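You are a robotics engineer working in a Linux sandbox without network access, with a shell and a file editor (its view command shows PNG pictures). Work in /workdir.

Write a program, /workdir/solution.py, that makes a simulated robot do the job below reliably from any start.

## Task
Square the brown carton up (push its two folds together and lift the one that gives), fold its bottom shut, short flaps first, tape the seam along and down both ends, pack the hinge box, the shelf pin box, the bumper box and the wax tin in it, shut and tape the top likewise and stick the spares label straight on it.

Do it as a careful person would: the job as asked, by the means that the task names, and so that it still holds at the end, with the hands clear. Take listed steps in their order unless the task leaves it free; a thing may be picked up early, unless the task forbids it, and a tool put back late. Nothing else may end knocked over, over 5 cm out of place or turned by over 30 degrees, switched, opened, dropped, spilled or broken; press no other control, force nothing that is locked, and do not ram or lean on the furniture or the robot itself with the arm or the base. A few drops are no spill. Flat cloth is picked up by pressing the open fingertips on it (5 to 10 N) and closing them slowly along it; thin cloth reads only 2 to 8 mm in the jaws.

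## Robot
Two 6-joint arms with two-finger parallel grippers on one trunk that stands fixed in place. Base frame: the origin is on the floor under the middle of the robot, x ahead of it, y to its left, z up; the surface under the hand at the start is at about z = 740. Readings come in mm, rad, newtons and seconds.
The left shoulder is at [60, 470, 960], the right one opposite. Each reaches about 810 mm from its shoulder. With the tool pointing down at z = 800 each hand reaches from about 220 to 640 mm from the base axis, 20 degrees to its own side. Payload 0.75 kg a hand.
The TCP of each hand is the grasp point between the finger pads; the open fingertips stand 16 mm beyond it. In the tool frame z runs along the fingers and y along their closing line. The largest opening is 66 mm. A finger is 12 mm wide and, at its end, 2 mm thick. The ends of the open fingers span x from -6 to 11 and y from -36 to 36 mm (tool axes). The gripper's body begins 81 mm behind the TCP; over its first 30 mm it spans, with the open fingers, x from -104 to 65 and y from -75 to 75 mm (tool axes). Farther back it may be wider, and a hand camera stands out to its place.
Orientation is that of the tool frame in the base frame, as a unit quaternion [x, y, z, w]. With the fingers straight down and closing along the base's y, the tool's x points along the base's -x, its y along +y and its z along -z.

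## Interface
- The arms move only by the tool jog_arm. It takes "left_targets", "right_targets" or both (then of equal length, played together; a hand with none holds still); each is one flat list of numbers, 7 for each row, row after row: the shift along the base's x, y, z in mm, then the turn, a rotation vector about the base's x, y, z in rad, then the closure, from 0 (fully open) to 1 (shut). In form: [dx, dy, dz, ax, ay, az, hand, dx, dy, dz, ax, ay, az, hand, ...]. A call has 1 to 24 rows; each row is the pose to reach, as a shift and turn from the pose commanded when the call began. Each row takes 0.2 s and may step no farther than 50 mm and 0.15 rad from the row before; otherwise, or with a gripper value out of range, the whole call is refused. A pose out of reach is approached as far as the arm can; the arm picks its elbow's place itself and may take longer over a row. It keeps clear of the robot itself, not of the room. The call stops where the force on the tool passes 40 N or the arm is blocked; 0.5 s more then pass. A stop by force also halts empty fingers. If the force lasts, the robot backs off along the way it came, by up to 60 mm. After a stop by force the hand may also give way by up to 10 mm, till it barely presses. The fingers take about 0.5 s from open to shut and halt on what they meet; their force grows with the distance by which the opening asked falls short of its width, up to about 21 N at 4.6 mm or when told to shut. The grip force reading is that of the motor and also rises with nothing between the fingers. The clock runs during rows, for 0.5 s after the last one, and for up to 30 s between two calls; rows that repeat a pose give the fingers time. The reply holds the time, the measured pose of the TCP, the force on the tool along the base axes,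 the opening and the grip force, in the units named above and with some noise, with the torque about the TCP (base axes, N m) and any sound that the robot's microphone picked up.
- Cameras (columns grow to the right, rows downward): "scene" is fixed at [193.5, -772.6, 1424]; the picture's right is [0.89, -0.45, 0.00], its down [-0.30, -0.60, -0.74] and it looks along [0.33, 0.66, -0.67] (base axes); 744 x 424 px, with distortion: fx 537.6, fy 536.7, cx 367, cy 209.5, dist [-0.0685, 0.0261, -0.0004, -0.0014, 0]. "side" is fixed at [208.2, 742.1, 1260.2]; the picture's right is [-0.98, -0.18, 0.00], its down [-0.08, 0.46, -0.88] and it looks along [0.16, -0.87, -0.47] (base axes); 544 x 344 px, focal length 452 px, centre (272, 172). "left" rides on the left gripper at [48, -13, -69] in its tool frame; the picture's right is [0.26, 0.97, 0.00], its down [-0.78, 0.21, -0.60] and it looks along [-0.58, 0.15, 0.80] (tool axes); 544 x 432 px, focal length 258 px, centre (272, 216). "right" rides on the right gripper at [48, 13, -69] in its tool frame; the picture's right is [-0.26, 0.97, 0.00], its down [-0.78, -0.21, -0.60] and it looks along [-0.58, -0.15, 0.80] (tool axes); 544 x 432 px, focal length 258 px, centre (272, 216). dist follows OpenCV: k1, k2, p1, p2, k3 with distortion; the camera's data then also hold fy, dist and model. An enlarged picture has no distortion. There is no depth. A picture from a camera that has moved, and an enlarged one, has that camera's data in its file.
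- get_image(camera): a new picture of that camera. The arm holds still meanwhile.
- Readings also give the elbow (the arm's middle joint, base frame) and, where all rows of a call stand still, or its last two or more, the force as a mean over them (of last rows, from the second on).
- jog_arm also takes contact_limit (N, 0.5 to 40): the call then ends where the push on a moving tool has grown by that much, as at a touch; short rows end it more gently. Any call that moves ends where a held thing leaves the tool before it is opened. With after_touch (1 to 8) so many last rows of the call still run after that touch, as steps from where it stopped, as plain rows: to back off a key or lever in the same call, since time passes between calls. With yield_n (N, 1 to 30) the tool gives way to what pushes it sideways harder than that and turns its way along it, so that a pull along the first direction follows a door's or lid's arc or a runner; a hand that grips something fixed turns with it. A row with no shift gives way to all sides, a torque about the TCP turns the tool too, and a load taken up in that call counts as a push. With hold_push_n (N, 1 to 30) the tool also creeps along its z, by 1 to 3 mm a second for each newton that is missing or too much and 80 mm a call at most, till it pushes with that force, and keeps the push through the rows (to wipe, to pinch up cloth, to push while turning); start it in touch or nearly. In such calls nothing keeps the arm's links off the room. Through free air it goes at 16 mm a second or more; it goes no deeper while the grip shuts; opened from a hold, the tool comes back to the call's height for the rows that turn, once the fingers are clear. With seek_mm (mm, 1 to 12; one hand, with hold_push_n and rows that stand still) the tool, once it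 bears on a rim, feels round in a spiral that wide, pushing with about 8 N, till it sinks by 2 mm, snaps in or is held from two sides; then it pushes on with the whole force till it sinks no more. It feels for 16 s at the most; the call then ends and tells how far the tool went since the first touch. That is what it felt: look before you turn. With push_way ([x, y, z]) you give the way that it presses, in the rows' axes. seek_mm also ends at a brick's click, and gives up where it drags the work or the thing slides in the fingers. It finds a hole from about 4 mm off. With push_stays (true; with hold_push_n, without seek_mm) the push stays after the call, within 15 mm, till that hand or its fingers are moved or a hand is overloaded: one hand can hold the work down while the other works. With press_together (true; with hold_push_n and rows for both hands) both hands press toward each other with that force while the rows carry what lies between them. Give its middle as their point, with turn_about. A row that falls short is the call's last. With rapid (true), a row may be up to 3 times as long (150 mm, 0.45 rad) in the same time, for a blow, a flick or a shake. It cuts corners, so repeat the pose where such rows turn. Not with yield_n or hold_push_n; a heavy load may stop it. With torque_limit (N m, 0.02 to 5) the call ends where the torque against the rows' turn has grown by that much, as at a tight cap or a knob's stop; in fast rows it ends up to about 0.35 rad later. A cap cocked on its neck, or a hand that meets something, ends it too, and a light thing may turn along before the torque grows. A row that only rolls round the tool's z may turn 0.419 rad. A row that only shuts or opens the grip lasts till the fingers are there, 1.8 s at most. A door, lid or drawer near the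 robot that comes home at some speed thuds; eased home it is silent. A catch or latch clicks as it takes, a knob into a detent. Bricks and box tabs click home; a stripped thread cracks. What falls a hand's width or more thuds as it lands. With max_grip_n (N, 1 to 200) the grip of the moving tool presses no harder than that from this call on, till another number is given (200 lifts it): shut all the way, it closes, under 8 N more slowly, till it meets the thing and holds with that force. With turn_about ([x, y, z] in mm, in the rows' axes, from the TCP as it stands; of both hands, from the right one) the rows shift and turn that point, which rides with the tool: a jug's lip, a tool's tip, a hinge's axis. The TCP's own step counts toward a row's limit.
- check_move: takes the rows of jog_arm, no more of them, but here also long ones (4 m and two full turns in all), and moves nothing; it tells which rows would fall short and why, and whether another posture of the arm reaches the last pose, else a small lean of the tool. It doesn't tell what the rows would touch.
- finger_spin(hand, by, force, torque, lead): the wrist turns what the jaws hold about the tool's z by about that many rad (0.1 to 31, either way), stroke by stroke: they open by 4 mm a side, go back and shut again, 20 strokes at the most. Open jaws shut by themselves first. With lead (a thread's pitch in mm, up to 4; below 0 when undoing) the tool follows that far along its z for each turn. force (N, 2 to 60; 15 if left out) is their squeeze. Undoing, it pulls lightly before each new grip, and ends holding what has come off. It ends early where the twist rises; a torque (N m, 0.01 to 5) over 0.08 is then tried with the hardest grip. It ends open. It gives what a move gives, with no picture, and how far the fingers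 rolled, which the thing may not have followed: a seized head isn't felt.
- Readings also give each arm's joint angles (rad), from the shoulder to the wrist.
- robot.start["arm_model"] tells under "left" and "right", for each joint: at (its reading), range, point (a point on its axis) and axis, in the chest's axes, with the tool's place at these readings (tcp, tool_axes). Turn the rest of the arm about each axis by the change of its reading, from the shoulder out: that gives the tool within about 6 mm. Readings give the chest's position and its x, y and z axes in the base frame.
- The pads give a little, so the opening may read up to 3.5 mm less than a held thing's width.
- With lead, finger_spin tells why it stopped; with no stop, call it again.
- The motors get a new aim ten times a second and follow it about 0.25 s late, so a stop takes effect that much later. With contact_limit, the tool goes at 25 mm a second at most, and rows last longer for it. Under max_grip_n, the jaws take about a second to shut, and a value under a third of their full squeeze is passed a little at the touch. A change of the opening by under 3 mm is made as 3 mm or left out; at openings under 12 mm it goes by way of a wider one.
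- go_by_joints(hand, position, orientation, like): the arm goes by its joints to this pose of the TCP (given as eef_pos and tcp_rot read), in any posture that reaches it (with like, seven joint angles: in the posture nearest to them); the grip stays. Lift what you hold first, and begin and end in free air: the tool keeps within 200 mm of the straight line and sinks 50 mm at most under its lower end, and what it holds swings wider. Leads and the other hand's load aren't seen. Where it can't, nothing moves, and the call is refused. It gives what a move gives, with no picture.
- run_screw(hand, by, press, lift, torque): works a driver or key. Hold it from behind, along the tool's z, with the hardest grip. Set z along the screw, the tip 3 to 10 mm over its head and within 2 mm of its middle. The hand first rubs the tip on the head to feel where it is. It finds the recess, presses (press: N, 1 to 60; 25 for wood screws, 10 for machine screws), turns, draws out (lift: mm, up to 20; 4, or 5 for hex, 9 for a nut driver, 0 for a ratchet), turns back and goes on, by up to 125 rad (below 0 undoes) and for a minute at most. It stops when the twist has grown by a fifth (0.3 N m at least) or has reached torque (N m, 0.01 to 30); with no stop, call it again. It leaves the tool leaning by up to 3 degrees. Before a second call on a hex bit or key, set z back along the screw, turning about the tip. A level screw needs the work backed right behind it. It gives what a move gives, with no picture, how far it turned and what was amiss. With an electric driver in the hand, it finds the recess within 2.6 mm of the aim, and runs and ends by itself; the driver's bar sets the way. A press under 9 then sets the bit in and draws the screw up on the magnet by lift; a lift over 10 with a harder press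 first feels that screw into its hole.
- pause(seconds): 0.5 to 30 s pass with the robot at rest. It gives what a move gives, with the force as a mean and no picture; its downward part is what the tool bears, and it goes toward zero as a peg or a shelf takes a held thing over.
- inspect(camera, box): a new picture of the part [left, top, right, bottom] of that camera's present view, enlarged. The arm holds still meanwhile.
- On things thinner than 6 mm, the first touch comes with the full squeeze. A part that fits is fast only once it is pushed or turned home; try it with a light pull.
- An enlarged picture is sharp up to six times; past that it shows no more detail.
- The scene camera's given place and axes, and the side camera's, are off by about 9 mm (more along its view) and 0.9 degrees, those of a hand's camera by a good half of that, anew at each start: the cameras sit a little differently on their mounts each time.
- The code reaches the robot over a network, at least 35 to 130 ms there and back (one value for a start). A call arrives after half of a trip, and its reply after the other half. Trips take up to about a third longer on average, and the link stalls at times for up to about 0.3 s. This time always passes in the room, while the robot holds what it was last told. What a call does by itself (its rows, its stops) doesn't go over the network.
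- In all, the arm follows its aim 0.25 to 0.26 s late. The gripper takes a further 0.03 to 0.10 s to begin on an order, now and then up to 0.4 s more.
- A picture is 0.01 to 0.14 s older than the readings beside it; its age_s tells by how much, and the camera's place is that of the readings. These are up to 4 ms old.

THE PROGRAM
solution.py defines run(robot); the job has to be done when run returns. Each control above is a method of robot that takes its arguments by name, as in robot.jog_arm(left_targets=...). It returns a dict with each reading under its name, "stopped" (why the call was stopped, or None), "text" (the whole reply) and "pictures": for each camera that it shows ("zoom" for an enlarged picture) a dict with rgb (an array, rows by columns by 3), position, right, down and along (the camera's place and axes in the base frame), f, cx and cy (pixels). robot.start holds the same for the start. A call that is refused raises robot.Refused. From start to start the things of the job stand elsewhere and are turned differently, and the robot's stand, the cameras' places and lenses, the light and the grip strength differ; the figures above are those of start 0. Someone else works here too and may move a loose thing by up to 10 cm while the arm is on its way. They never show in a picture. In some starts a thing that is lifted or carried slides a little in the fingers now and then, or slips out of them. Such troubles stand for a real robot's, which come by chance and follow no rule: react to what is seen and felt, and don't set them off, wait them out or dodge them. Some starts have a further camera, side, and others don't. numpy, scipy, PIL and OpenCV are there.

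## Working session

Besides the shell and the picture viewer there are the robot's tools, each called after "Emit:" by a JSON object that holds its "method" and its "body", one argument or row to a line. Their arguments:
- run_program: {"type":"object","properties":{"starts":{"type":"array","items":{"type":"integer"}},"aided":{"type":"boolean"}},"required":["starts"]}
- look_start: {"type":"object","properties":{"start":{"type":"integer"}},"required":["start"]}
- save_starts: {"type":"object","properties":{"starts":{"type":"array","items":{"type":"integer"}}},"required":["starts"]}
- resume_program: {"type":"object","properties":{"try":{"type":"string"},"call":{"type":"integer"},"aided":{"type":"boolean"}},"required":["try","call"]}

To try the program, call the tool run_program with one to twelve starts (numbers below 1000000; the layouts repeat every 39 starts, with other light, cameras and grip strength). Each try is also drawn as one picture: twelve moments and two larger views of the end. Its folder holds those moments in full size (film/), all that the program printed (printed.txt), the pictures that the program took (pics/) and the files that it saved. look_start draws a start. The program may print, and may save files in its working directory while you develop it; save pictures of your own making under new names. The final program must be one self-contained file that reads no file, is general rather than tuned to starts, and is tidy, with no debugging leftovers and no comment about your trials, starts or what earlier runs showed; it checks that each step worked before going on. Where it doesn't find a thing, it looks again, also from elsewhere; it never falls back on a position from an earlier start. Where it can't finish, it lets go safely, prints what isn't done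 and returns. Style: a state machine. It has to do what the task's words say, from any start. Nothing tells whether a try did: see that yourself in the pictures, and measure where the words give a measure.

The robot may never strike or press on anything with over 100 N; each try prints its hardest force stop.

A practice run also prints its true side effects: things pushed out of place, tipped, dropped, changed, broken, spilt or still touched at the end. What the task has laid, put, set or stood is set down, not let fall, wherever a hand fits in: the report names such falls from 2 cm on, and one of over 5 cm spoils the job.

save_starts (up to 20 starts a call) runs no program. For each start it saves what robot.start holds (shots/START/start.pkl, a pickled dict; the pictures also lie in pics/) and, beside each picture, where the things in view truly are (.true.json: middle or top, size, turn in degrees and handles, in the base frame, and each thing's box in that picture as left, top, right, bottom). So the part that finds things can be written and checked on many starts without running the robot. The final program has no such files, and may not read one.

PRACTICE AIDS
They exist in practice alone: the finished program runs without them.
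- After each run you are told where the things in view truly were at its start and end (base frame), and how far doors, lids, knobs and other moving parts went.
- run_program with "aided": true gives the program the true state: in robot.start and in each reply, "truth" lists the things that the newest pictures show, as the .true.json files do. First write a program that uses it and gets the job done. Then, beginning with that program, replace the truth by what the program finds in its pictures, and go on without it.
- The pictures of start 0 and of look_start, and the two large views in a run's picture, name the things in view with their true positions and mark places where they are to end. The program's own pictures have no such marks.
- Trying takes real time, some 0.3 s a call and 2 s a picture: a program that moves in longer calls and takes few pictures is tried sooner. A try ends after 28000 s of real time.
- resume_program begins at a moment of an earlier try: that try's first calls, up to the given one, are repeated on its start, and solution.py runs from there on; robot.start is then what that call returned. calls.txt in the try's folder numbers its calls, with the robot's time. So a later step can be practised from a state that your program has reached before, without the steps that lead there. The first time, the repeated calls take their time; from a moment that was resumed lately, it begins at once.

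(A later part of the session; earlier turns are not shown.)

View /workdir/runs/135_start232/film.png

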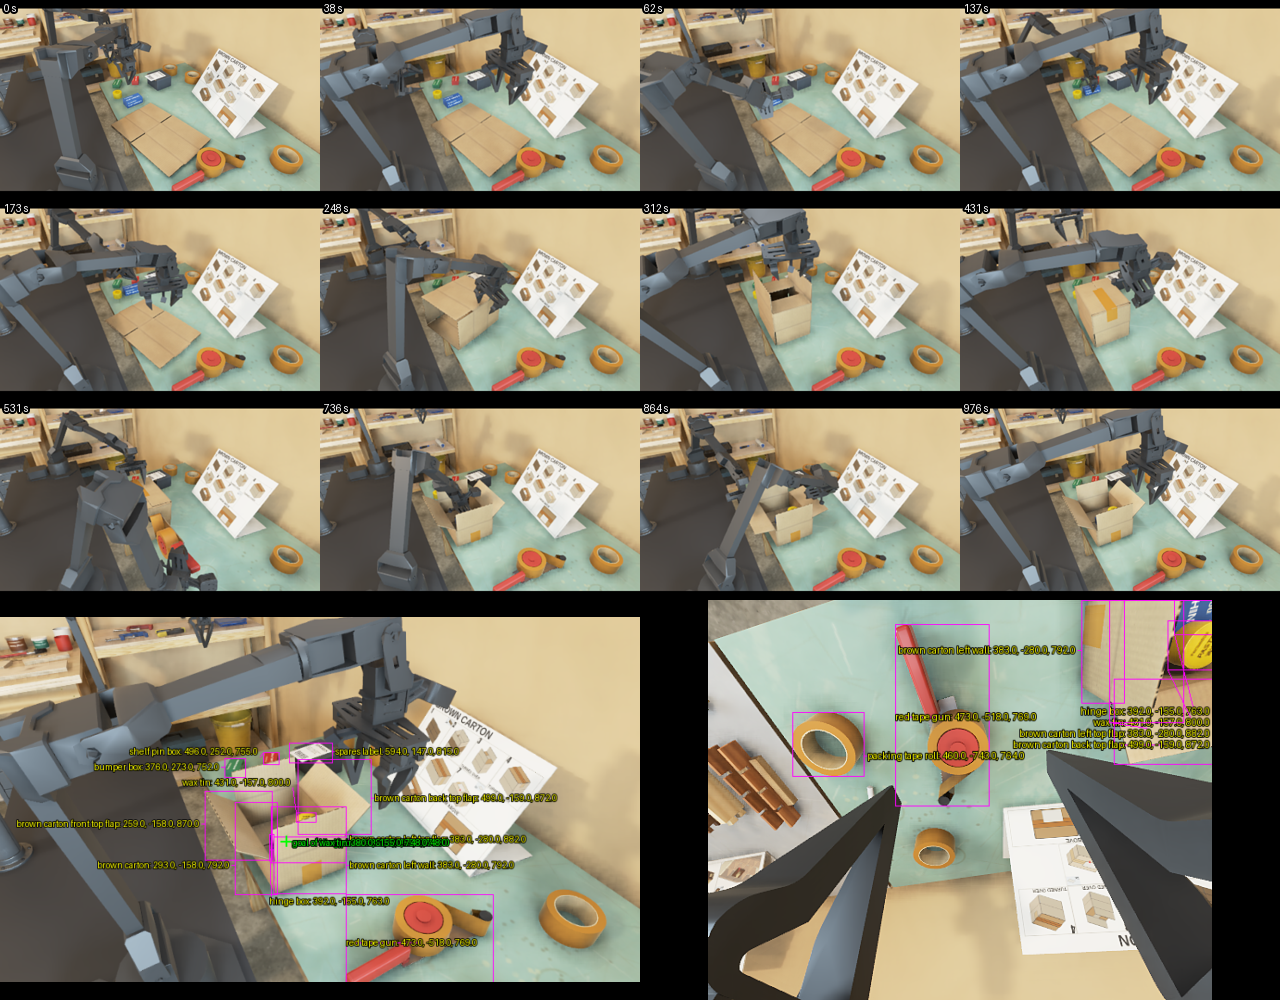

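View /workdir/runs/135_start228/film.png

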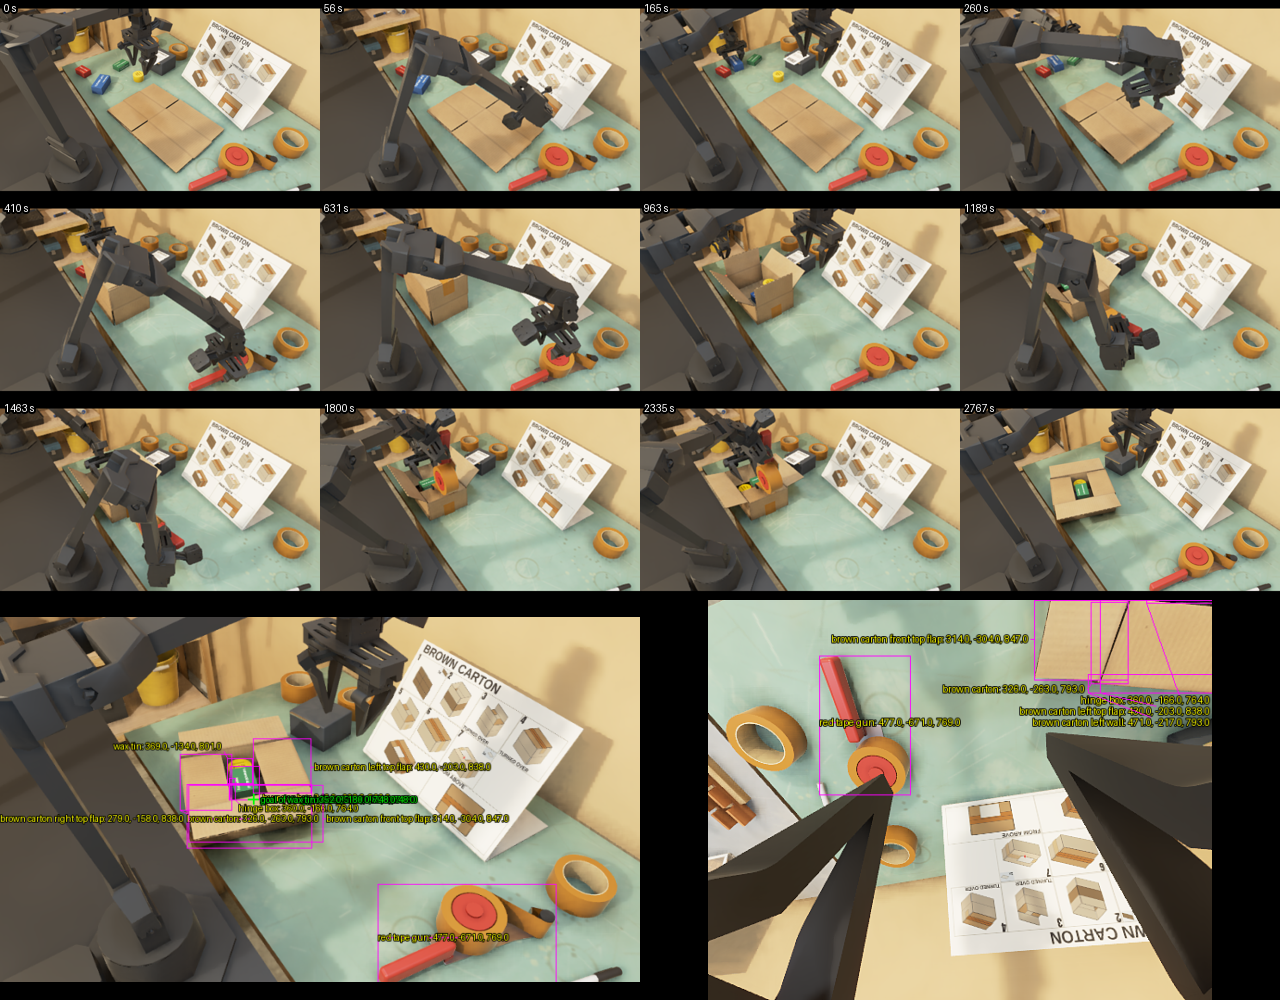

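View /workdir/runs/135_start225/film.png

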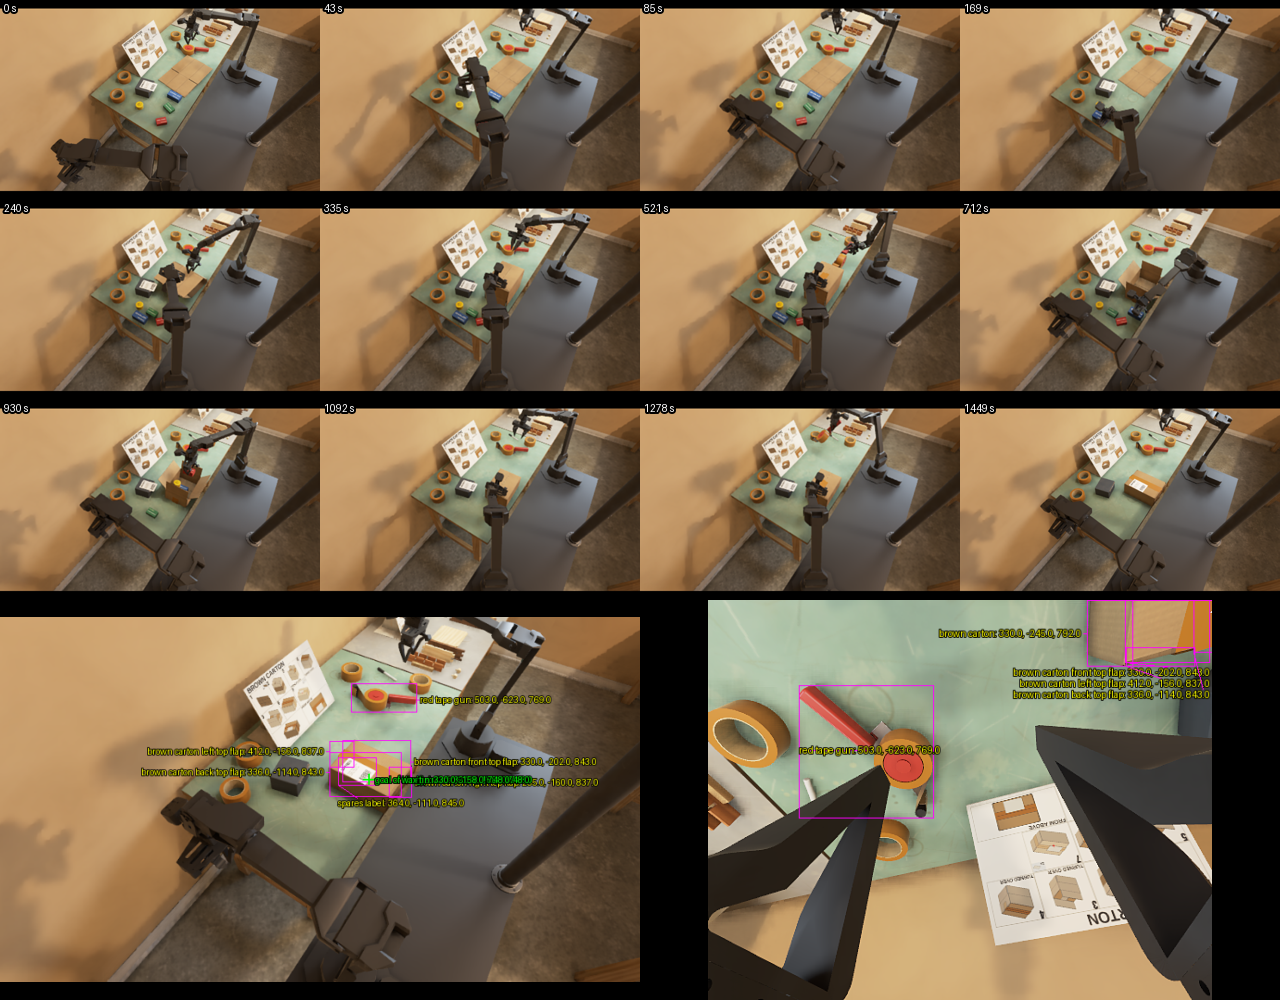

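```bash
cd /workdir && cat src/b_vision.py; sed -n '/^class Carton/,$p' src/c_world.py
```

```text
# ------------------------------------------------------------------ pictures

def corners(*spans):
    """The corners of the box with these spans along x, y and z."""
    return np.array(list(itertools.product(*spans)), float)


def drum(x, y, radius, heights):
    """Points round an upright cylinder."""
    return np.array([(x + radius * np.cos(a), y + radius * np.sin(a), z)
                     for a in np.linspace(0, 2 * np.pi, 24, endpoint=False) for z in heights])


def finger(opening, side):
    """Points that enclose one finger, in the tool frame."""
    inner = side * opening / 2
    return np.vstack([corners((-3, 10), (inner, inner + side * 3), (16,)),
                      corners((-36, 25), (inner, inner + side * 38), (-62,))])


SHADES = (  # colour, and the mean and spread of warmth and of distance from green, against the table's
    ("table", (0.03, 0.0), (0.11, 0.04)), ("grey", (0.01, 0.165), (0.09, 0.04)), ("card", (0.35, 0.14), (0.09, 0.045)),
    ("tape", (0.8, 0.07), (0.13, 0.08)), ("tape", (1.22, -0.02), (0.15, 0.07)),
    ("yellow", (1.15, -0.5), (0.3, 0.15)), ("yellow", (0.55, -0.17), (0.13, 0.06)),
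    ("blue", (-0.55, 0.17), (0.13, 0.09)), ("red", (0.55, 0.72), (0.2, 0.15)), ("green", (-0.02, -0.4), (0.15, 0.08)))


class View:
    """A picture of a hand camera, placed by the arm's calibration."""

    def __init__(self, arm, picture, opening):
        self.arm, self.q, self.opening = arm, arm.q, opening
        self.rgb, self.f, self.centre = picture["rgb"], picture["f"], vec(picture["cx"], picture["cy"]) - 0.5
        p, R = arm.chain(arm.q)[:2]
        axes = Rotation.from_matrix(np.column_stack([picture[k] for k in ("right", "down", "along")])).as_matrix()
        self.mount = R.T @ (picture["position"] - p), R.T @ axes
        self.settle()

    def placed(self, errors):
        p, R = self.arm.pose(self.q, errors)
        return p + R @ (self.mount[0] + errors[12:15]), R @ turn(errors[15:18]) @ self.mount[1]

    def settle(self):
        """Take the arm's present calibration over."""
        self.at, self.axes = self.placed(self.arm.errors)
        self.shares, self.known = None, {}
        p, R = self.arm.pose(self.q)
        self.hidden = cv2.dilate(self.paint([p + finger(self.opening, s) @ R.T for s in (1, -1)]), np.ones((15, 15))) > 0

    def project(self, points):
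        local = (points - self.at) @ self.axes
        return self.centre + self.f * local[..., :2] / np.maximum(local[..., 2:], 5)

    def rays(self, pixels):
        """Unit directions in the camera's own axes."""
        local = np.insert((pixels - self.centre) / self.f, 2, 1, axis=-1)
        return local / np.linalg.norm(local, axis=-1, keepdims=True)

    def outlines(self, solids):
        """The outlines of convex solids, as far as they are in front of the camera, in sixteenths of a pixel."""
        for points in solids:
            depth = (points - self.at) @ self.axes[:, 2] - 10
            if depth.max() <= 0:
                continue
            if depth.min() < 0:
                near, far = points[depth <= 0], points[depth > 0, None]
                share = depth[depth > 0, None] / (depth[depth > 0, None] - depth[depth <= 0])
                points = np.vstack([far[:, 0], (far + share[..., None] * (near - far)).reshape(-1, 3)])
            yield cv2.convexHull((self.project(points) * 16).round().astype(np.int32))

    def paint(self, solids):
        """A mask of what these convex solids cover."""
        mask = np.zeros(self.rgb.shape[:2], np.uint8)
        for outline in self.outlines(solids):
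            cv2.fillConvexPoly(mask, outline, 1, shift=4)
        return mask

    def tones(self):
        """For each pixel: how warm it is, how far from green, and how bright, all as logarithms."""
        r, g, b = np.moveaxis(np.log(cv2.GaussianBlur(self.rgb.astype(np.float32), (0, 0), 0.8) + 6), 2, 0)
        r = r + np.interp(r, np.log((250, 258)), (0, 0.1)).astype(np.float32)  # red at the top of its range is brighter than it reads
        return np.dstack([0.6 * (r - g) - 0.8 * (b - g), 0.8 * (r - g) + 0.6 * (b - g), (r + g + b) / 3])

    def evidence(self, own, maybe=()):
        """1 where a pixel has one of the own colours, -1 where it has not, 0 where that tells nothing."""
        if self.shares is None:
            tones = self.tones() - self.arm.table_tone
            cost = np.array([(((tones[..., :2] - mean) / spread) ** 2).sum(2) for _, mean, spread in SHADES], np.float32)
            odds, self.shares = np.exp((cost.min(0) - cost) / 2), {}
            for (colour, *_), share in zip(SHADES, (odds / odds.sum(0)).astype(np.float16)):
                self.shares[colour] = self.shares.get(colour, 0) + share
            grey, bright = self.shares.pop("grey"), np.clip(tones[..., 2] / 0.2 + 0.5, 0, 1)
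            self.shares.update(white=grey * bright, dark=grey * (1 - bright))
            self.lit = np.clip((tones[..., 2] + 1.9) / 0.4, 0, 1) * ~self.hidden
        if (own, maybe) not in self.known:
            plus, zero = (sum(self.shares[c].astype(np.float32) for c in group) for group in (own, maybe))
            glare = (self.rgb >= (250, 225, 0)).all(2) & ("white" in maybe)  # it hides a colour as white print does
            self.known[own, maybe] = (np.maximum(2 * plus + zero - 1, glare - 1.0) * self.lit).astype(np.float32)
        return self.known[own, maybe]

    def total(self, solids, image):
        """The sum of an image over what the solids cover."""
        outlines = list(self.outlines(solids))
        if not outlines:
            return 0.0
        points = np.vstack(outlines)[:, 0] // 16
        low = np.maximum(points.min(0) - 1, 0)
        part = image[low[1]:max(points[:, 1].max() + 2, 0), low[0]:max(points[:, 0].max() + 2, 0)]
        if not part.size:
            return 0.0
        mask = np.zeros(part.shape, np.uint8)
        for outline in outlines:
            cv2.fillConvexPoly(mask, outline - low * 16, 1, shift=4)
        return cv2.mean(part, mask)[0] * cv2.countNonZero(mask)

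    def from_above(self, image, grid):
        """An image of this view resampled at a grid of points; zero where they are not seen."""
        pixels = self.project(grid).astype(np.float32)
        pixels[(grid - self.at) @ self.axes[:, 2] < 50] = -99
        return cv2.remap(image, pixels, None, cv2.INTER_LINEAR)


def level_grid(xs, ys, z):
    return np.dstack([*np.meshgrid(xs, ys, indexing="ij"), np.full((len(xs), len(ys)), z)])


# --------------------------------------------------------------- calibration

def features(view):
    """Pixels and descriptors of features, found in the picture as it is and as seen from above."""
    sift, pitch = cv2.SIFT_create(contrastThreshold=0.012), 0.8
    grey, clear = cv2.cvtColor(view.rgb, cv2.COLOR_RGB2GRAY), (~view.hidden).astype(np.uint8)
    grid = level_grid(np.arange(200, 820, pitch), np.arange(-600, 400, pitch), TABLE + 10)
    near = np.linalg.norm(grid - view.at, axis=2) < 600
    pixels, descriptors = [], []
    for flat in (False, True):
        image, mask = grey, clear
        if flat:
            image, mask = view.from_above(grey, grid), cv2.erode(view.from_above(clear, grid) * near, np.ones((9, 9)))
        points, found = sift.detectAndCompute(image, mask)
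        if points:
            spots = np.array([point.pt for point in points]) - 0.25
            pixels.append(view.project(grid[0, 0] + pitch * spots[:, ::-1] @ np.eye(2, 3)) if flat else spots)
            descriptors.append(np.sqrt(found / found.sum(1, keepdims=True)))
    return (np.vstack(pixels), np.vstack(descriptors)) if pixels else None


def matches(views):
    """Features seen twice: the two views' numbers and the two pixels of each."""
    found, rows = [features(view) for view in views], []
    for i, j in itertools.combinations([k for k, f in enumerate(found) if f and len(f[0]) > 20], 2):
        likeness = found[i][1] @ found[j][1].T
        best = likeness.argmax(1)
        second, first = (1 - np.partition(likeness, -2, 1)[:, -2:]).T
        keep = (first < 0.64 * second) & (likeness.argmax(0)[best] == np.arange(len(best)))
        a, b = found[i][0][keep], found[j][0][best[keep]]
        if len(a) >= 12:
            flat = [(u - views[k].centre) / views[k].f for k, u in ((i, a), (j, b))]
            fits = cv2.findEssentialMat(*flat, np.eye(3), cv2.RANSAC, 0.999, 1.5 / views[i].f)[1]
            if fits is not None and fits.sum() >= 12:
                rows += [(i, j, *u, *v) for u, v, ok in zip(a, b, fits.ravel()) if ok]
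    rows = np.array(rows).reshape(-1, 6)
    return rows[:, :2].astype(int), rows[:, 2:].reshape(-1, 2, 2)


def calibrate(views):
    """Find the errors of both arms from what their cameras saw twice; returns the points seen."""
    pairs, pixels = matches(views)
    if len(pairs) < 600:
        raise Failure("the cameras see too little to calibrate the arms")
    spread = np.repeat([0.012, 0.05, 2.5, 0.009, 6.0, 0.011], 3)
    rays, owners = views[0].rays(pixels), [HANDS.index(view.arm.hand) for view in views]

    def sights(x):
        errors = x.reshape(2, -1) * spread
        at, axes = map(np.array, zip(*[view.placed(errors[k]) for view, k in zip(views, owners)]))
        return at[pairs], np.einsum("nkij,nkj->nki", axes[pairs], rays)

    def misses(x):
        at, way = sights(x)
        base = at[:, 1] - at[:, 0]
        return (views[0].f * (np.cross(way[:, 0], way[:, 1]) * base).sum(1)
                / np.linalg.norm(np.cross(base[:, None], way), axis=(1, 2)))

    x = np.zeros(36)
    for scale in (30, 20, 20, 10, 10, 5, 5, 3, 2, 2, 1, 1, 1, 0.7, 0.7):
        miss = misses(x)
        slopes = np.array([misses(x + 1e-4 * d) - miss for d in np.eye(36)]) / 1e-4
        weights = 0.5 / (1 + (miss / scale) ** 2) ** 2 / scale ** 2
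        x = x - np.linalg.solve(slopes * weights @ slopes.T + np.eye(36), slopes @ (weights * miss) + x)
    good = np.abs(misses(x)) < 1
    if good.mean() < 0.5:
        raise Failure("the calibration of the arms does not fit the pictures")
    for view, k in zip(views, owners):
        view.arm.errors = x.reshape(2, -1)[k] * spread
        view.settle()
    at, way = (a[good] for a in sights(x))
    wide = (way[:, 0] * way[:, 1]).sum(1) < np.cos(0.3)
    across = np.eye(3) - way[wide, :, :, None] * way[wide, :, None, :]
    return np.linalg.solve(across.sum(1), np.einsum("nkij,nkj->ni", across, at[wide])[..., None])[..., 0]


def table_tone(views):
    """The colour of the table as this camera renders it."""
    patch = [corners((260, 600), (-550, 300), (TABLE,))]
    tones = np.vstack([view.tones()[(view.paint(patch) > 0) & ~view.hidden][::7] for view in views])
    tone = vec(0.03, -0.16, 0)
    for _ in range(5):
        tone = np.median(tones[(np.abs(tones - tone)[:, :2] < (0.2, 0.06)).all(1)], axis=0)
    return tone.astype(np.float32)


# ------------------------------------------------------------ finding things

def placed(solids, x, y, yaw, z=TABLE):
    """Solids given about their foot, put at a place."""
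    R = rz(yaw)
    return [vec(x, y, z) + points @ R.T for points in solids]


def climb(score, start, steps, rounds=5):
    """Pattern search for the top of a score; the steps halve in each round."""
    x, steps = np.array(start, float), np.array(steps, float)
    best = score(x)
    for _ in range(rounds):
        for _ in range(12):
            before = x
            for step in np.diag(steps)[steps > 0]:
                for trial in (x + step, x - step):
                    if (value := score(trial)) > best:
                        x, best = trial, value
                        break
            if x is before:
                break
            if (value := score(2 * x - before)) > best:
                x, best = 2 * x - before, value
        steps = steps / 2
    return x, best


def fit(views, shape, colours, starts, steps, rounds=5, backdrop=None, inertia=0):
    """The values for which shape(*values) covers the colours best, and how well it does, from -1 to 1.

    With a backdrop, only the pixels in front of that solid count.
    inertia: how many pixels it takes to draw a value one unit away from the first start."""
    images = [view.evidence(*colours) * (1 if backdrop is None else view.paint([backdrop])) for view in views]

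    def score(values):
        solids = shape(*values)
        return sum(view.total(solids, image) for view, image in zip(views, images)) - (inertia * np.abs(values - expected)).sum()

    expected = vec(*starts[0])
    starts = sorted(np.array(starts, float), key=score, reverse=True)[:3]
    rough = max((climb(score, start, steps, 2) for start in starts), key=lambda result: result[1])[0]
    values, best = climb(score, rough, np.array(steps) / 4, rounds - 2)
    seen = sum(view.total(shape(*values), np.abs(image)) for view, image in zip(views, images))
    return values, best / max(seen, 150)


def likely_places(views, solids, colours, yaws, region):
    """For each yaw, the place within the region where the top of a thing matches the pictures best."""
    pitch, top = 4.0, max(points[:, 2].max() for points in solids)
    grid = level_grid(np.arange(60, 860, pitch), np.arange(-860, 620, pitch), TABLE + top)
    plan = sum(view.from_above(view.evidence(*colours), grid) for view in views)
    plan /= 0.5 + sum(view.from_above(np.abs(view.evidence(*colours)), grid) for view in views)
    allowed = region(grid[..., :2])
    reach = int(max(np.hypot(*points[:, :2].T).max() for points in solids) / pitch) + 1
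    places = []
    for yaw in yaws:
        kernel = np.zeros((2 * reach + 1,) * 2, np.float32)
        for points in solids:
            outline = ((points @ rz(yaw).T)[:, 1::-1] / pitch + reach).round().astype(np.int32)
            cv2.fillConvexPoly(kernel, cv2.convexHull(outline), 1)
        match = np.where(allowed, cv2.filter2D(plan, -1, kernel, borderType=cv2.BORDER_CONSTANT), -np.inf)
        places.append((*grid.reshape(-1, 3)[match.argmax(), :2], yaw))
    return places
class Carton:
    """The carton as four walls and eight flaps.

    Its frame lies in the middle of the walls, y along the long ones and z toward the end that is worked on.
    The walls stand at x = +-87 and y = +-122, and the shut flaps lie at z = +-50.5; the board is 3.5 mm thick.
    Lying, that end faces the robot. Flap angles run from 0, in line with the wall, to 90, shut."""

    FLAP, SHORT_HINGE = 85.0, 46.0
    COLOURS = (("card",), ("dark", "tape", "yellow", "green", "blue", "red"))
    PIECES = ([(-124, z) for z in (-41, -26, -11)] + [(y, 0) for y in range(-110, 111, 20)]
              + [(124, z) for z in (-11, -26, -41)])

    def __init__(self):
        self.place = None
        self.lying, self.floored = True, False  # floored: the other end is shut
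        self.shear = 90.0  # the angle between the walls
        self.short, self.long = np.zeros(2), np.zeros(2)  # left and right; far and near
        self.credit = np.zeros(len(self.PIECES))  # from 1 on, a piece counts as taped even if it does not look so

    @property
    def across(self):
        """Whether it stands with its seam pointing at the robot."""
        return self.place is not None and self.place[2] < -45

    def pose(self, place=None, shear=None):
        x, y, yaw = self.place if place is None else place
        if self.lying:
            return vec(x, y, TABLE + 2 + 87 * np.sin(np.radians(shear or self.shear))), rz(yaw) @ ry(-90)
        return vec(x, y, TABLE + (52.5 if self.floored else 136)), rz(yaw)

    def flat_place(self):
        """Where the lying carton would be if it fell flat again."""
        return self.place - rz(self.place[2]) @ vec(0, 84 - 85 * np.cos(np.radians(self.shear)), 0)

    def point(self, x, y, z):
        p, R = self.pose()
        return p + R @ vec(x, y, z)

    def boxes(self, place=None, shear=None, flaps=None):
        across = rz((shear or self.shear) - 90)[:, 0]
        upper = [*self.long, *self.short] if flaps is None else flaps
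        walls = [(s * 87 * across, s * EY, 122, 50.5) for s in (1, -1)]
        walls += [(s * 122 * EY, -s * across, 87, self.SHORT_HINGE) for s in (1, -1)]
        boxes = []
        for (middle, along, reach, hinge), angle in zip(walls, np.radians(upper)):
            out = np.cross(along, EZ)
            boxes.append(Box(middle, np.column_stack([along, EZ, out]), vec(reach + 1, 50.5, 1.75)))
            for end, bend in ((1, angle), (-1, np.pi / 2 * self.floored)):
                way = end * np.cos(bend) * EZ - np.sin(bend) * out
                boxes.append(Box(middle + end * hinge * EZ + way * self.FLAP / 2,
                                 np.column_stack([along, way, np.cross(along, way)]), vec(reach - 2, self.FLAP / 2, 1.75)))
        pose = self.pose(place, shear)
        return [box.moved(*pose) for box in boxes]

    def taped(self, views, end=1):
        """For each piece of the tape's way over an end, from the right wall over the seam to the left wall:
        whether it looks warmer than the card on both sides of it."""
        axes, marks = self.pose()[1], np.zeros(len(self.PIECES), bool)
        for view in views:
            warmth, shown = view.tones()[..., 0], (~view.hidden).astype(np.float32)
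            for i, (y, z) in enumerate(self.PIECES):
                normal, along = (np.sign(y) * axes[:, 1], axes[:, 2]) if z else (end * axes[:, 2], axes[:, 1])
                patch = self.point(0, y, end * (52.5 + z)) + corners((-12, 12), (-3, 3)) @ [axes[:, 0], along]
                patches = [[patch + x * axes[:, 0]] for x in (0, -45, 45)]
                areas = [view.total(solids, shown) for solids in patches]
                if unit(view.at - patch[0]) @ normal > 0.3 and min(areas[0], max(areas[1:])) > 8:
                    middle, *sides = (view.total(solids, warmth * shown) / area for solids, area in zip(patches, areas) if area > 8)
                    marks[i] |= middle - np.mean(sides) > 0.11 and middle - max(sides) > 0.05
        return marks

    def refit(self, views, table):
        """Take over the state near the known one that these views show best.

        Returns how well it accounts for all the card that they show, up to 1."""
        def shape(*values, short=None):
            values = np.clip(values, *limits)
            return [box.points() for box in self.boxes(values[:3], values[3], [*values[4:], *(self.short if short is None else short)])]

        def cover(solids):
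            return sum(view.total(solids, image) for view, image in zip(views, images))

        images = [view.evidence(*self.COLOURS) * view.paint([table.top]) for view in views]
        squaring = self.lying and not self.floored
        limits = ((0, -999, self.place[2] - 40, 2 if squaring else 70, -75, -75), (999, 999, self.place[2] + 40, 112, 90, 90))
        starts = [(*(self.place + shift), shear, *self.long) for shift in corners(*[(0, -40, 40, -80, 80)] * 2, (0,))
                  for shear in (self.shear, *[15, 50, 85] * squaring)] + [(*self.place, self.shear, *self.long * 0.6)]
        steps = (8, 8, 4, 4 * (not self.floored), *[8 * (not self.lying)] * 2)
        values = np.clip(fit(views, shape, self.COLOURS, starts, steps, 5, table.top, vec(0, 0, 0, 5, 10, 10))[0], *limits)
        self.place, self.shear, self.long = values[:3], values[3], values[4:]
        if not self.lying:
            self.place[2] = wrap(self.place[2] + 45, 180) - 45
        if self.long[0] < 70:  # while it is open, the near flap shows only its edge or reaches out beyond the table
            self.long[1] = self.long[0]
        for i in np.flatnonzero(self.short > 60) if self.long[0] < 30 else ():  # do the flaps that were bent in stay there?
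            options = [np.where(np.arange(2) == i, angle, self.short) for angle in (0, 30, 60)]
            gains = [cover(shape(*values, short=short)) - cover(shape(*values)) for short in options]
            if max(gains) > 400:
                self.short = options[np.argmax(gains)]
        around = [drum(*self.place[:2], 230, (TABLE, TABLE + 200))]
        return cover(shape(*values)) / max(sum(view.total(around, np.maximum(image, 0)) for view, image in zip(views, images)), 2000)


def level(arms, points, things):
    """Turn and shift both calibrations so that points seen on the tops of things get their known heights."""
    middle, rows, misses = vec(420, -100, TABLE), [], []
    for thing in things:
        p, R = thing.pose()
        local, solid = (points - p) @ R, thing.solids[0]
        top = np.interp(local[:, 1], (35, 204), (13.5, 7)) if isinstance(thing, Flat) else solid[:, 2].max()
        miss = top - local[:, 2]
        on = (np.abs(local[:, :2]) < solid[:, :2].max(0) - 6).all(1) & (np.abs(miss) < 8)
        for side in (local[:, 1] > 0, local[:, 1] <= 0):
            if (on & side).sum() >= 10:
                x, y = points[on & side, :2].mean(0) - middle[:2]
                rows.append((1, y, -x))
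                misses.append(np.median(miss[on & side]))
    priors = np.diag([1 / 4, 1 / 0.006, 1 / 0.006])
    lift, *tilt = np.linalg.lstsq(np.vstack([*rows, priors]), [*misses, 0, 0, 0], rcond=None)[0]
    for arm in arms:
        arm.errors[6:9] += lift * EZ + np.cross([*tilt, 0], arm.shoulder - middle)
        arm.errors[9:11] += tilt
```

```bash
cd /workdir && cat src/g_close.py src/i_pack.py; sed -n '/def see_carton/,/def drag/p' src/f_erect.py
```

```text
# ------------------------------------------------------ folding the flaps shut

class Folding(Erecting):
    """The states that move the flaps of the end that is up."""

    def short_flap(self, hand, angle, slant, off=0):
        """The hand's pose as it bends its short flap to an angle, and the way that it pushes."""
        axes, cos, sin = self.carton.pose()[1], np.cos(np.radians(angle)), np.sin(np.radians(angle))
        side = SIDE[hand] * axes[:, 1]
        out = cos * side + sin * EZ
        tip = self.carton.point(0, SIDE[hand] * 122, 46) + 50 * (cos * EZ - sin * side) + (3 + off) * out
        R = lean(side, np.interp(angle, (0, 90, 150), (slant, 35, 16)))
        return tip_at(tip, R, np.interp(angle, (20, 60), (-6, 10))), -out

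    def short_angle(self, hand):
        """How far the hand's fingertips have bent their short flap."""
        (p, R), (centre, axes) = self.pose(hand), self.carton.pose()
        _, y, z = (p + R @ vec(10, 0, 16) - centre) @ axes
        return np.degrees(np.arctan2(122 - SIDE[hand] * y, z - 46)) + 3

    def fold_short(self):
        """Bend both short flaps so far in that they spring back to level."""
        wanted = 150 + 4 * self.failures["fold_long"]

        def ways(slant, angles=range(0, 160, 26)):
            return {h: [shifted(self.short_flap(h, 0, slant, 40)[0], 60 * EZ), self.short_flap(h, 0, slant, 14)[0],
                        *(self.short_flap(h, a, slant)[0] for a in angles)] for h in HANDS}

        def bend(start, end):
            steps = {h: [self.short_flap(h, a, slant) for a in np.linspace(start[h], end[h], 12)] for h in HANDS}
            self.move({h: [pose for pose, _ in steps[h][1:]] for h in HANDS}, 12,
                      {h: [3.5 * (end[h] > start[h]) * way for _, way in steps[h]] for h in HANDS})

        slant, postures = self.choose((50, 42, 58, 35), ways, self.obstacles(self.carton), 0.85)
        self.travel(postures, 0.85)
        self.place({h: way[1] for h, way in ways(slant).items()}, 3)
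        ends = dict.fromkeys(HANDS, wanted + 3)
        bend(dict.fromkeys(HANDS, 0), ends)
        if min(map(self.short_angle, HANDS)) < wanted:
            starts, ends = ends, {h: ends[h] + np.clip(wanted + 2 - self.short_angle(h), 0.1, 15) for h in HANDS}
            bend(starts, ends)
        reached = min(map(self.short_angle, HANDS))
        self.wait(10)
        bend(ends, dict.fromkeys(HANDS, 60))
        self.move({h: [shifted(self.arms[h].aim, SIDE[h] * 50 * EY + 70 * EZ)] for h in HANDS})
        if reached < wanted - 8:
            raise Failure("a short flap does not go in far enough")
        self.carton.short = vec(90, 90)
        return self.assess

    def long_flap(self, hand, angle, style, off=0):
        """The hand's pose as it bends its long flap to an angle, and the force that this takes."""
        far, slant, skew = style
        axes, t = self.carton.pose()[1], np.radians(angle)
        cos, sin, side = np.cos(t), np.sin(t), (1 if hand == far else -1) * axes[:, 0]
        reach, skew = np.interp(angle, (0, 60, 90), (74, 70, 62)), np.radians(np.interp(angle, (0, 45, 90), (skew, 20, 8)))
        if angle < 0:  # under the edge of a flap that leans out
            x, z = 94 - 85 * sin + off, 39.5 + 85 * cos
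        else:
            x, z = 87 - reach * sin + (2 + off + 5 * cos) * cos, 50.5 + reach * cos + (2 + off) * sin
        R = lean(np.sin(skew) * side + SIDE[hand] * np.cos(skew) * axes[:, 1], slant)
        force = np.interp(angle, (0, 60, 90), (3, 4, 9)) * (-cos * side - sin * EZ)
        return tip_at(self.carton.point(0, 0, z) + x * side, R, np.interp(angle, (20, 60), (3, 10))), force

    def flare(self):
        """Bend both long flaps out, so that a hand finds room in the mouth."""
        carton = self.carton
        angles = np.linspace(0, 85, 12)

        def at(h, style, angle, off=0, up=0):
            far, slant, y = style
            axes, cos, sin = carton.pose()[1], np.cos(np.radians(angle)), np.sin(np.radians(angle))
            side = (1 if h == far else -1) * axes[:, 0]
            inward = sin * EZ - cos * side
            tip = carton.point(0, SIDE[h] * y, 50.5 + up) + 87 * side + 68 * (sin * side + cos * EZ) + (2 + off + 6 * cos) * inward
            return tip_at(tip, lean(SIDE[h] * axes[:, 1], slant), np.interp(angle, (20, 60), (3, 10))), -3 * inward

        def ways(style):
            return {h: [at(h, style, 0, 14, 60)[0], at(h, style, 0, 14)[0], *(at(h, style, a)[0] for a in angles[::2]),
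                        at(h, style, 85)[0]] for h in HANDS}

        styles = [(far, slant, y) for y in (10, 35) for slant in (35, 45, 25) for far in (RIGHT, LEFT)]
        style, postures = self.choose(styles, ways, [*self.obstacles(carton), *carton.boxes()[6:]], 0.85)
        self.travel(postures, 0.85)
        self.place({h: way[1] for h, way in ways(style).items()}, 3)
        self.move({h: [at(h, style, a)[0] for a in angles] for h in HANDS}, 12,
                  {h: [ZERO, *(at(h, style, a)[1] for a in angles)] for h in HANDS})
        self.wait(10)
        self.move({h: [*(at(h, style, a)[0] for a in (70, 55, 40)), at(h, style, 35, 15, 60)[0]] for h in HANDS}, 15, free=False)
        carton.long = vec(-50, -50)
        return self.assess

    def on_seam(self, hand, x, y, z=0, roll=0, finger=0):
        """The hand's pose with its fingertips on the shut flaps; rolled, with only the one at this y of the tool."""
        axes = self.carton.pose()[1]
        return tip_at(self.carton.point(x, y, 52.5 + z), axes @ ry(roll) @ lean(SIDE[hand] * EY, 55), 10, finger)

    def fold_long(self):
        """Fold both long flaps down, and leave the left hand astride the seam."""
        first = min(self.carton.long.min() - 12, 0) if self.carton.long.min() < -8 else 0
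        angles = np.linspace(first, 90, int((90 - first) / 7.5) + 1)

        def ways(style):
            return {h: [shifted(self.long_flap(h, first, style, 20)[0], 60 * EZ), self.long_flap(h, first, style, 12)[0],
                        *(self.long_flap(h, a, style)[0] for a in (*angles[::3], 90))] for h in HANDS}

        styles = [(far, slant, skew) for skew in (28, 15) for slant in (55, 63, 45) for far in (RIGHT, LEFT)]
        style, postures = self.choose(styles, ways, self.obstacles(self.carton), 0.85)
        self.travel(postures, 0.85)
        self.place({h: way[1] for h, way in ways(style).items()}, 3)
        for part in (angles[angles < 48], angles[angles > 40]):
            steps = {h: [self.long_flap(h, a, style) for a in part] for h in HANDS}
            self.move({h: [pose for pose, _ in steps[h][1:]] for h in HANDS}, 12, {h: [force for _, force in steps[h]] for h in HANDS})
            if max(apart(self.pose(h), self.arms[h].aim)[0] for h in HANDS) > 24:
                self.move({h: [self.long_flap(h, a, style, 12)[0] for a in (min(part[-1] - 40, 45), 0)] for h in HANDS}, 12, free=False)
                self.carton.short = vec(75, 75)
                raise Failure("the long flaps jam")
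        side = 1 if style[0] == RIGHT else -1
        self.move({LEFT: [self.on_seam(LEFT, -28 * side, 55, 0, -12 * side, -5 * side)], RIGHT: [self.on_seam(RIGHT, 28 * side, -30)]},
                  12, {LEFT: -9 * EZ, RIGHT: -10 * EZ})
        for opening in (28, 46, 66):  # one finger keeps its flap down while the other passes over the seam
            self.arms[LEFT].grip = closure(opening)
            self.move({LEFT: [self.on_seam(LEFT, -33 * side, 55, 0, -12 * side, -opening / 2 * side)]}, 10, {LEFT: -9 * EZ})
        self.move({LEFT: [self.on_seam(LEFT, 0, 55)]}, 8, {LEFT: [-9 * EZ, -18 * EZ]})
        self.lift_off({RIGHT: [25 * EZ, vec(0, -100, 110)]}, 25)
        self.carton.long, self.carton.credit[:], self.tape[:] = vec(90, 90), 0, False
        return self.check_seam


# --------------------------------------------------------------------- packing

class Packing(Taping):
    """The states that pack the goods. They are stacked under the seam, clear of the short flaps as these are bent in."""

    STACK = ((15, 0), (50, 40), (-23, 40), (-20, 70))  # for each good: its x in the carton, and its height over the floor

    def slot(self, good, twist):
        """A good's pose in the stack."""
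        x, z = self.STACK[self.goods.index(good)]
        return held(self.carton.pose(), (vec(x, 0, z - 48.8), rz(twist)))

    def descent(self, good, hold, twist):
        """The hand's way from over the mouth down to a good's slot."""
        p, R = self.slot(good, twist)
        return [held((vec(*p[:2], TABLE + 208), R), hold), held((p, R), hold)]

    def ascent(self, good, hold, place=None):
        """The hand's way up with a good, at last leaning toward its shoulder."""
        p, R = held(good.pose(place), hold)
        tilt = turn(0.35 * np.cross(EZ, unit((self.arms[RIGHT].shoulder - p) * (1, 1, 0))))
        return [(p, R), (p + 95 * EZ, R), (p + 220 * EZ, tilt @ R)]

    def entries(self, good):
        """The holds and twists with which the right hand finds room in the carton, and their marks."""
        found, boxes = [], self.obstacles(good)
        for hold in self.holds(good):
            twist = heading(hold[1][:, 1] * (1, -1, 1)) + 90
            if abs(hold[1][2, 1]) < 0.05:
                found += [(self.rate(RIGHT, self.descent(good, hold, t), boxes, closure(good.size[1] + 10))[0], hold, t)
                          for t in (twist, twist + 180)]
        best = max(mark for mark, *_ in found)
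        return [entry for entry in found if entry[0] > max(0, min(0.6, best - 0.2))]

    def plan_packing(self, good, entries, place, *without):
        """The mark of the best way to pack a good from a place, its hold and twist, and the posture to begin in."""
        best, boxes = (-1, None, None, None), self.obstacles(good, *without)
        for _, hold, twist in entries:
            way = [*self.approach(good, hold, place), *self.ascent(good, hold, place), self.descent(good, hold, twist)[0]]
            mark, Q = self.rate(RIGHT, way, boxes, 0)
            if mark > best[0]:
                best = mark, hold, twist, Q[0]
            if mark > 0.8:
                break
        return best

    def relay(self):
        """With the left hand, bring the next good to where the right one can take it."""
        good = self.unpacked()[0]
        entries, wall = self.entries(good), self.carton.point(0, 124, 0)[1]

        def handovers(*without):
            places, rated = self.free_places(good, np.arange(240, 440, 25), wall + vec(85, 100, 115),
                                             [good.place[2]] if good.is_round else range(0, 360, 30), without=without), []
            for place in sorted(places, key=lambda place: np.linalg.norm(place[:2] - (280, wall)) + abs(wrap(place[2], 180)) / 2):
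                rated.append((self.plan_packing(good, entries, place, *without)[0], place))
                if sum(mark > 0.7 for mark, _ in rated) >= 8:
                    break
            return [place for mark, place in sorted(rated, key=lambda item: -min(item[0], 0.7)) if mark > 0.2][:20]

        if self.transfer(LEFT, good, handovers()):
            return self.pack
        if self.make_room(good, handovers(*self.unpacked()), [Box.spanning((0, 700), (-500, wall + 45), (TABLE, TABLE + 100))]):
            return self.relay
        return self.nudge(good)

    def pack(self):
        """Set the next good on the stack."""
        good = self.unpacked()[0]
        mark, hold, twist, posture = self.plan_packing(good, self.entries(good), good.place)
        if mark < 0.05:
            return self.relay
        self.make_way(RIGHT)
        self.travel({RIGHT: posture}, 0)
        if not self.confirm(good, self.view(RIGHT)):
            return self.pack
        self.take(RIGHT, good, hold)
        self.carry([*self.ascent(good, hold, self.carrying[3])[1:], self.descent(good, hold, twist)[0]], 25)
        over, down = self.descent(good, hold, twist)
        self.place({RIGHT: over}, 3)
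        self.carry([shifted(down, 10 * EZ)], 20, contact_limit=14)
        self.place({RIGHT: shifted(down, 8 * EZ)}, tries=1)
        self.carry([shifted(down, -EZ)], 4, free=False)
        p, R = self.slot(good, twist)
        good.foot = p[2]
        self.let_go((*p[:2], heading(R[:, 0])), [shifted(down, 45 * EZ), over])
        if not good.refit(self.look(p, 330, {RIGHT: itertools.product((-120, -90, -150), (15, 22))})):
            self.lost = good
            raise Failure(f"the {good.name} is not on the stack")
        self.stow(good)
        return self.assess

    def stow(self, good):
        """Count a good as packed. From then on it goes where the carton goes."""
        self.packed.append(good)
        if not self.unpacked():
            self.things = [thing for thing in self.things if thing not in self.goods]
    def see_carton(self, hands=HANDS):
        """Look at the carton from both sides and bring what is known of it up to date.

        Once its bottom is shut, its outline is much the same every way up; the tape tells whether it has turned."""
        guesses = [self.carton, *filter(None, [self.former])]
        for tilts, turns in (((45, 35, 55), (10, 30, -10, 50)), ((30, 20), (50, 70, 30))):
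            sights = {h: [(SIDE[h] * (90 + turn_), tilt) for turn_ in turns for tilt in tilts] for h in hands}
            views = self.look(self.carton.pose()[0] + 20 * EZ, 400, sights)
            fits = [copy.copy(guess) for guess in guesses]
            marks = [guess.refit(views, self.table) for guess in fits]
            if max(marks) > 0.7:
                marks = [mark + 0.05 * guess.taped(views, -1 if guess.floored else 1).sum() for mark, guess in zip(marks, fits)]
                marks[0] += 0.08
                vars(self.carton).update(vars(fits[np.argmax(marks)]))
                self.former = None
                return views
        raise Failure("the carton is not as it should be")

    def see_flat(self):
        centre = self.flat.pose()[0]
        views = self.look(centre, 400, {h: [(SIDE[h] * (90 + a), tilt) for tilt in (35, 45) for a in (10, 30, 50)] for h in HANDS})
        if not (self.flat.refit(views) or self.flat.search(views, self.table)):
            self.find(self.flat)

    def drag(self):
```

```bash
cd /workdir && ls runs/135_start232/pics | wc -l; ls runs/135_start232/pics | tail -30; cat runs/135_start232/pics/$(ls runs/135_start232/pics | grep json | tail -1); ls runs/135_start228/pics | grep png | wc -l; cat dev.py | head -120
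```

```text
204
464_right.json
464_right.png
467_left.json
467_left.png
468_right.json
468_right.png
476_left.json
476_left.png
477_right.json
477_right.png
487_left.json
487_left.png
488_right.json
488_right.png
497_left.json
497_left.png
498_right.json
498_right.png
508_left.json
508_left.png
509_right.json
509_right.png
516_left.json
516_left.png
517_right.json
517_right.png
527_left.json
527_left.png
528_right.json
528_right.png
{"position": [313.4, -434.2, 1096.0], "right": [-0.9, 0.4154, 0.132], "down": [0.3223, 0.43, 0.8433], "along": [0.2936, 0.8016, -0.5208], "f": 257.8, "cx": 272.0, "cy": 216.0, "age_s": 0.017}204


import pickle,time,os
np.set_printoptions(precision=1,suppress=True,linewidth=220)
_log=[]; _trace=[]
def print(*a):
    if LOUD: __import__('builtins').print(*a); return
    if not _log: _log.append(open('log.txt','w'))
    _log[0].write(' '.join(map(str,a))+'\n'); _log[0].flush()
LOUD=__name__=='solution' and 'dry' in ''.join(__import__('sys').argv[:1]) or __import__('sys').argv[:1]==['x']
class Counted:
    def __init__(s,robot,n): s.r,s.n,s.start,s.Refused,s.truth,s.fresh,s.clock=robot,n,robot.start,robot.Refused,{},set(),0
    def __getattr__(s,k):
        if k=='r' or k.startswith('__'): raise AttributeError(k)
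        f=getattr(s.r,k)
        def g(**a):
            r=f(**a); s.n+=1; s.clock=r.get('clock',s.clock)
            if r.get('truth'): s.fresh={t['name'] for t in r['truth']}; s.truth.update({t['name']:t for t in r['truth']})
            if r.get('stopped'): print('  #%d STOP'%s.n,r['stopped'][:130])
            for l in r.get('text','').split('\n'):
                if l.startswith('heard'): print('  #%d'%s.n,l[:90])
            return r
        return g
def part(b,n): return b.robot.truth.get('brown carton '+n)
def cstate(b):
    o=[]
    for n,t in sorted(b.robot.truth.items()):
        if n not in b.robot.fresh: continue
        if n=='brown carton' and t['tilt']%90>2 and t['tilt']%90<88: o.append('tilt%.0f'%t['tilt'])
        elif n.startswith('brown carton') and 'now' in t and (n.endswith('left wall') or abs(t['now'])>2.5 and 'flap' in n): o.append(''.join(w[0] if w!='bottom' else 'B' for w in n.split()[2:])+f"={t['now']:.0f}")
    try:
        l,r=vec(*part(b,'left wall')['centre']),vec(*part(b,'right wall')['centre'])
        if l[1]<r[1]: l,r=r,l
        o.insert(0,'c%s y%.1f'%(((l+r)/2).round().astype(int).tolist(),heading(l-r)-90))
    except TypeError: pass
    return ' '.join(o)
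def pr(b,tag='',hs=HANDS,extra=''):
    print('  #%d'%b.robot.n,tag,*['%s%s F%s'%(h[0],(b.pose(h)[0]).round().astype(int).tolist(),b.force(h).round().astype(int).tolist()) for h in hs],cstate(b),extra)
TRUE={'tape gun':'red tape gun'}
def compare(b,thing):
    t=b.robot.truth.get(TRUE.get(thing.name,thing.name))
    if thing.name=='flat carton' and 'brown carton' in b.robot.truth:
        t=dict(b.robot.truth['brown carton']); a=np.radians(t['yaw']); t['centre']=vec(*t['centre'])+85*vec(np.cos(a),np.sin(a),0)
    if t is None or thing.place is None: return '%s %s'%(thing.name,thing.place)
    return '%s %s err %s %.0f'%(thing.name.split()[0],thing.place.round().astype(int).tolist(),(thing.place[:2]-t['centre'][:2]).round(1),0 if len(thing.yaws)==1 else wrap(thing.place[2]-t['yaw'],90))
def unfold(b,views):
    "the right wall, top and left wall of a shut carton, rectified from each view"
    c=b.carton
    if c.lying or c.long.min()<75: return
    S=np.arange(-230,230.); X=np.arange(-95,95.); p,R=c.pose()
    g=np.dstack(np.broadcast_arrays(X[:,None],np.clip(S,-123.8,123.8)[None],52.5-np.maximum(abs(S)-123.8,0)[None]))
    print('   taped',''.join('.#'[int(k)] for k in c.taped(views)))
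    im=np.vstack([v.from_above(v.rgb,p+g@R.T) for v in views]); im[:5,10::20]=255
    cv2.imwrite('top_%d.png'%b.robot.n,im[...,::-1])
def dump(name,views,*rest):
    views=[copy.copy(v) for v in views]
    for v in views: v.shares,v.known,v.lit=None,{},None
    pickle.dump((views,*rest),open(name,'wb'))
class Dev(Job):
    VERBOSE=(); now=''; SPLIT={}
    def read(s,reply):
        r=super().read(reply)
        if hasattr(s.robot,'n') and 'left_opening' in reply and not LOUD:
            if not _trace: _trace.append(open('trace.txt','w'))
            I=lambda v:','.join(str(int(round(x))) for x in v); o=[]
            for h in getattr(s,'moved',HANDS):
                p,R=s.pose(h); t=getattr(s,'target',{}).get(h)
                o.append('%s[%s]%s F[%s] o%.0f'%(h[0],I(p),'' if t is None else ' e[%s]'%I(p-s.arms[h].pose(t)[0]),I(s.force(h)),s.opening(h)))
            T=s.robot.truth; name=s.carrying[1].name if getattr(s,'carrying',0) else 'red tape gun' if getattr(s,'gun',0) and s.gun.hold is not None else 'spares label' if 'label' in s.now else getattr(s,'watch','')
            _trace[0].write('#%d %s %s %s %s\n'%(s.robot.n,s.now,' '.join(o),cstate(s),'%s%s[%s] y%.0f t%.0f'%('' if name in s.robot.fresh else '~',name[:5],I(T[name]['centre']),T[name].get('yaw',0),T[name].get('tilt',0)) if name in T else '')); _trace[0].flush()
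        return r
    def follow(s,tracks,*a,**k):
        s.target={h:Q[-1] for h,Q in tracks.items()}; s.tracks=tracks
        try: return super().follow(tracks,*a,**k)
        finally: s.target=s.tracks={}
    def play(s,commands,**k):
        s.moved=list(commands); n=len(next(iter(commands.values()))); step=s.SPLIT.get(s.now,n)
        if step>=n: return super().play(commands,**k)
        T=getattr(s,'tracks',{})
        for i in range(0,n,step):
            s.target={h:Q[min(i+step,len(Q))-1] for h,Q in T.items()}; super().play({h:Q[i:i+step] for h,Q in commands.items()},**k)
    def see_carton(s,*a,**k):
        c0=copy.copy(s.carton),s.former; look=s.look; s.look=lambda *a,**k:(setattr(s,'last',look(*a,**k)) or s.last)
        try: v=super().see_carton(*a,**k); unfold(s,v); return v
        finally:
            del s.look; dump('see_%d.pkl'%s.robot.n,s.last,c0,s.table,cstate(s))
            c=s.carton; print('  #%d seen'%s.robot.n,c.place,'sh %.0f'%c.shear,c.short.round(),c.long.round(),np.round(getattr(s,'marks',0),2).tolist(),'| true',cstate(s))
    def pack(s):
        g=s.unpacked()[0]
        try: return super().pack()
        finally:
            if g in s.packed: print('  packed',compare(s,g),s.robot.truth[g.name]['centre'],s.robot.truth[g.name].get('tilt'))
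    def stick_label(s):
        try: return super().stick_label()
        finally: print('  label in hand',getattr(s.label,'debug',0),s.robot.truth.get('spares label'))
    def confirm(s,thing,view,*a):
        s.watch=TRUE.get(thing.name,thing.name); r=super().confirm(thing,view,*a); print('  #%d confirm'%s.robot.n,r,compare(s,thing)); return r
    def check_gun(s):
        v=s.view; s.view=lambda h:(s.kept.append(v(h)) or s.kept[-1]); s.kept=[]
        try: super().check_gun()
        finally:
            del s.view; t=s.robot.truth.get('red tape gun')
            if t and s.kept:
                p,R=held(s.pose(RIGHT),inverse(s.gun.hand())); print('  #%d hold'%s.robot.n,s.gun.hold,'centre err',p+R@vec(0,0,29)-t['centre'],'tilt %.0f/%.0f yaw %.0f/%.0f'%(np.degrees(np.arccos(R[2,2])),t['tilt'],heading(R[:,0]),t['yaw']))
                pickle.dump((s.kept[-1],t,s.gun.hold),open('gun_%d.pkl'%s.robot.n,'wb'))
            s.kept=[]
    def move(s,ways,*a,**k):
        r=super().move(ways,*a,**k)
        if s.now in s.VERBOSE: pr(s,'',list(ways))
        return r
class Any(pickle.Unpickler):
    def find_class(s,m,n): return globals()[n] if m in('<run_path>','solution') else type(n,(),{}) if m=='__main__' else super().find_class(m,n)
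def register():
    import sys,types
    sys.modules.setdefault(__name__,types.ModuleType(__name__)).__dict__.update(globals())
def defaults(b):
    register()
    f=Job(type('R',(),{'start':b.reply})())
    for k,v in f.__dict__.items(): b.__dict__.setdefault(k,v)
    for n in ('carton','gun','feeder','label'):
```

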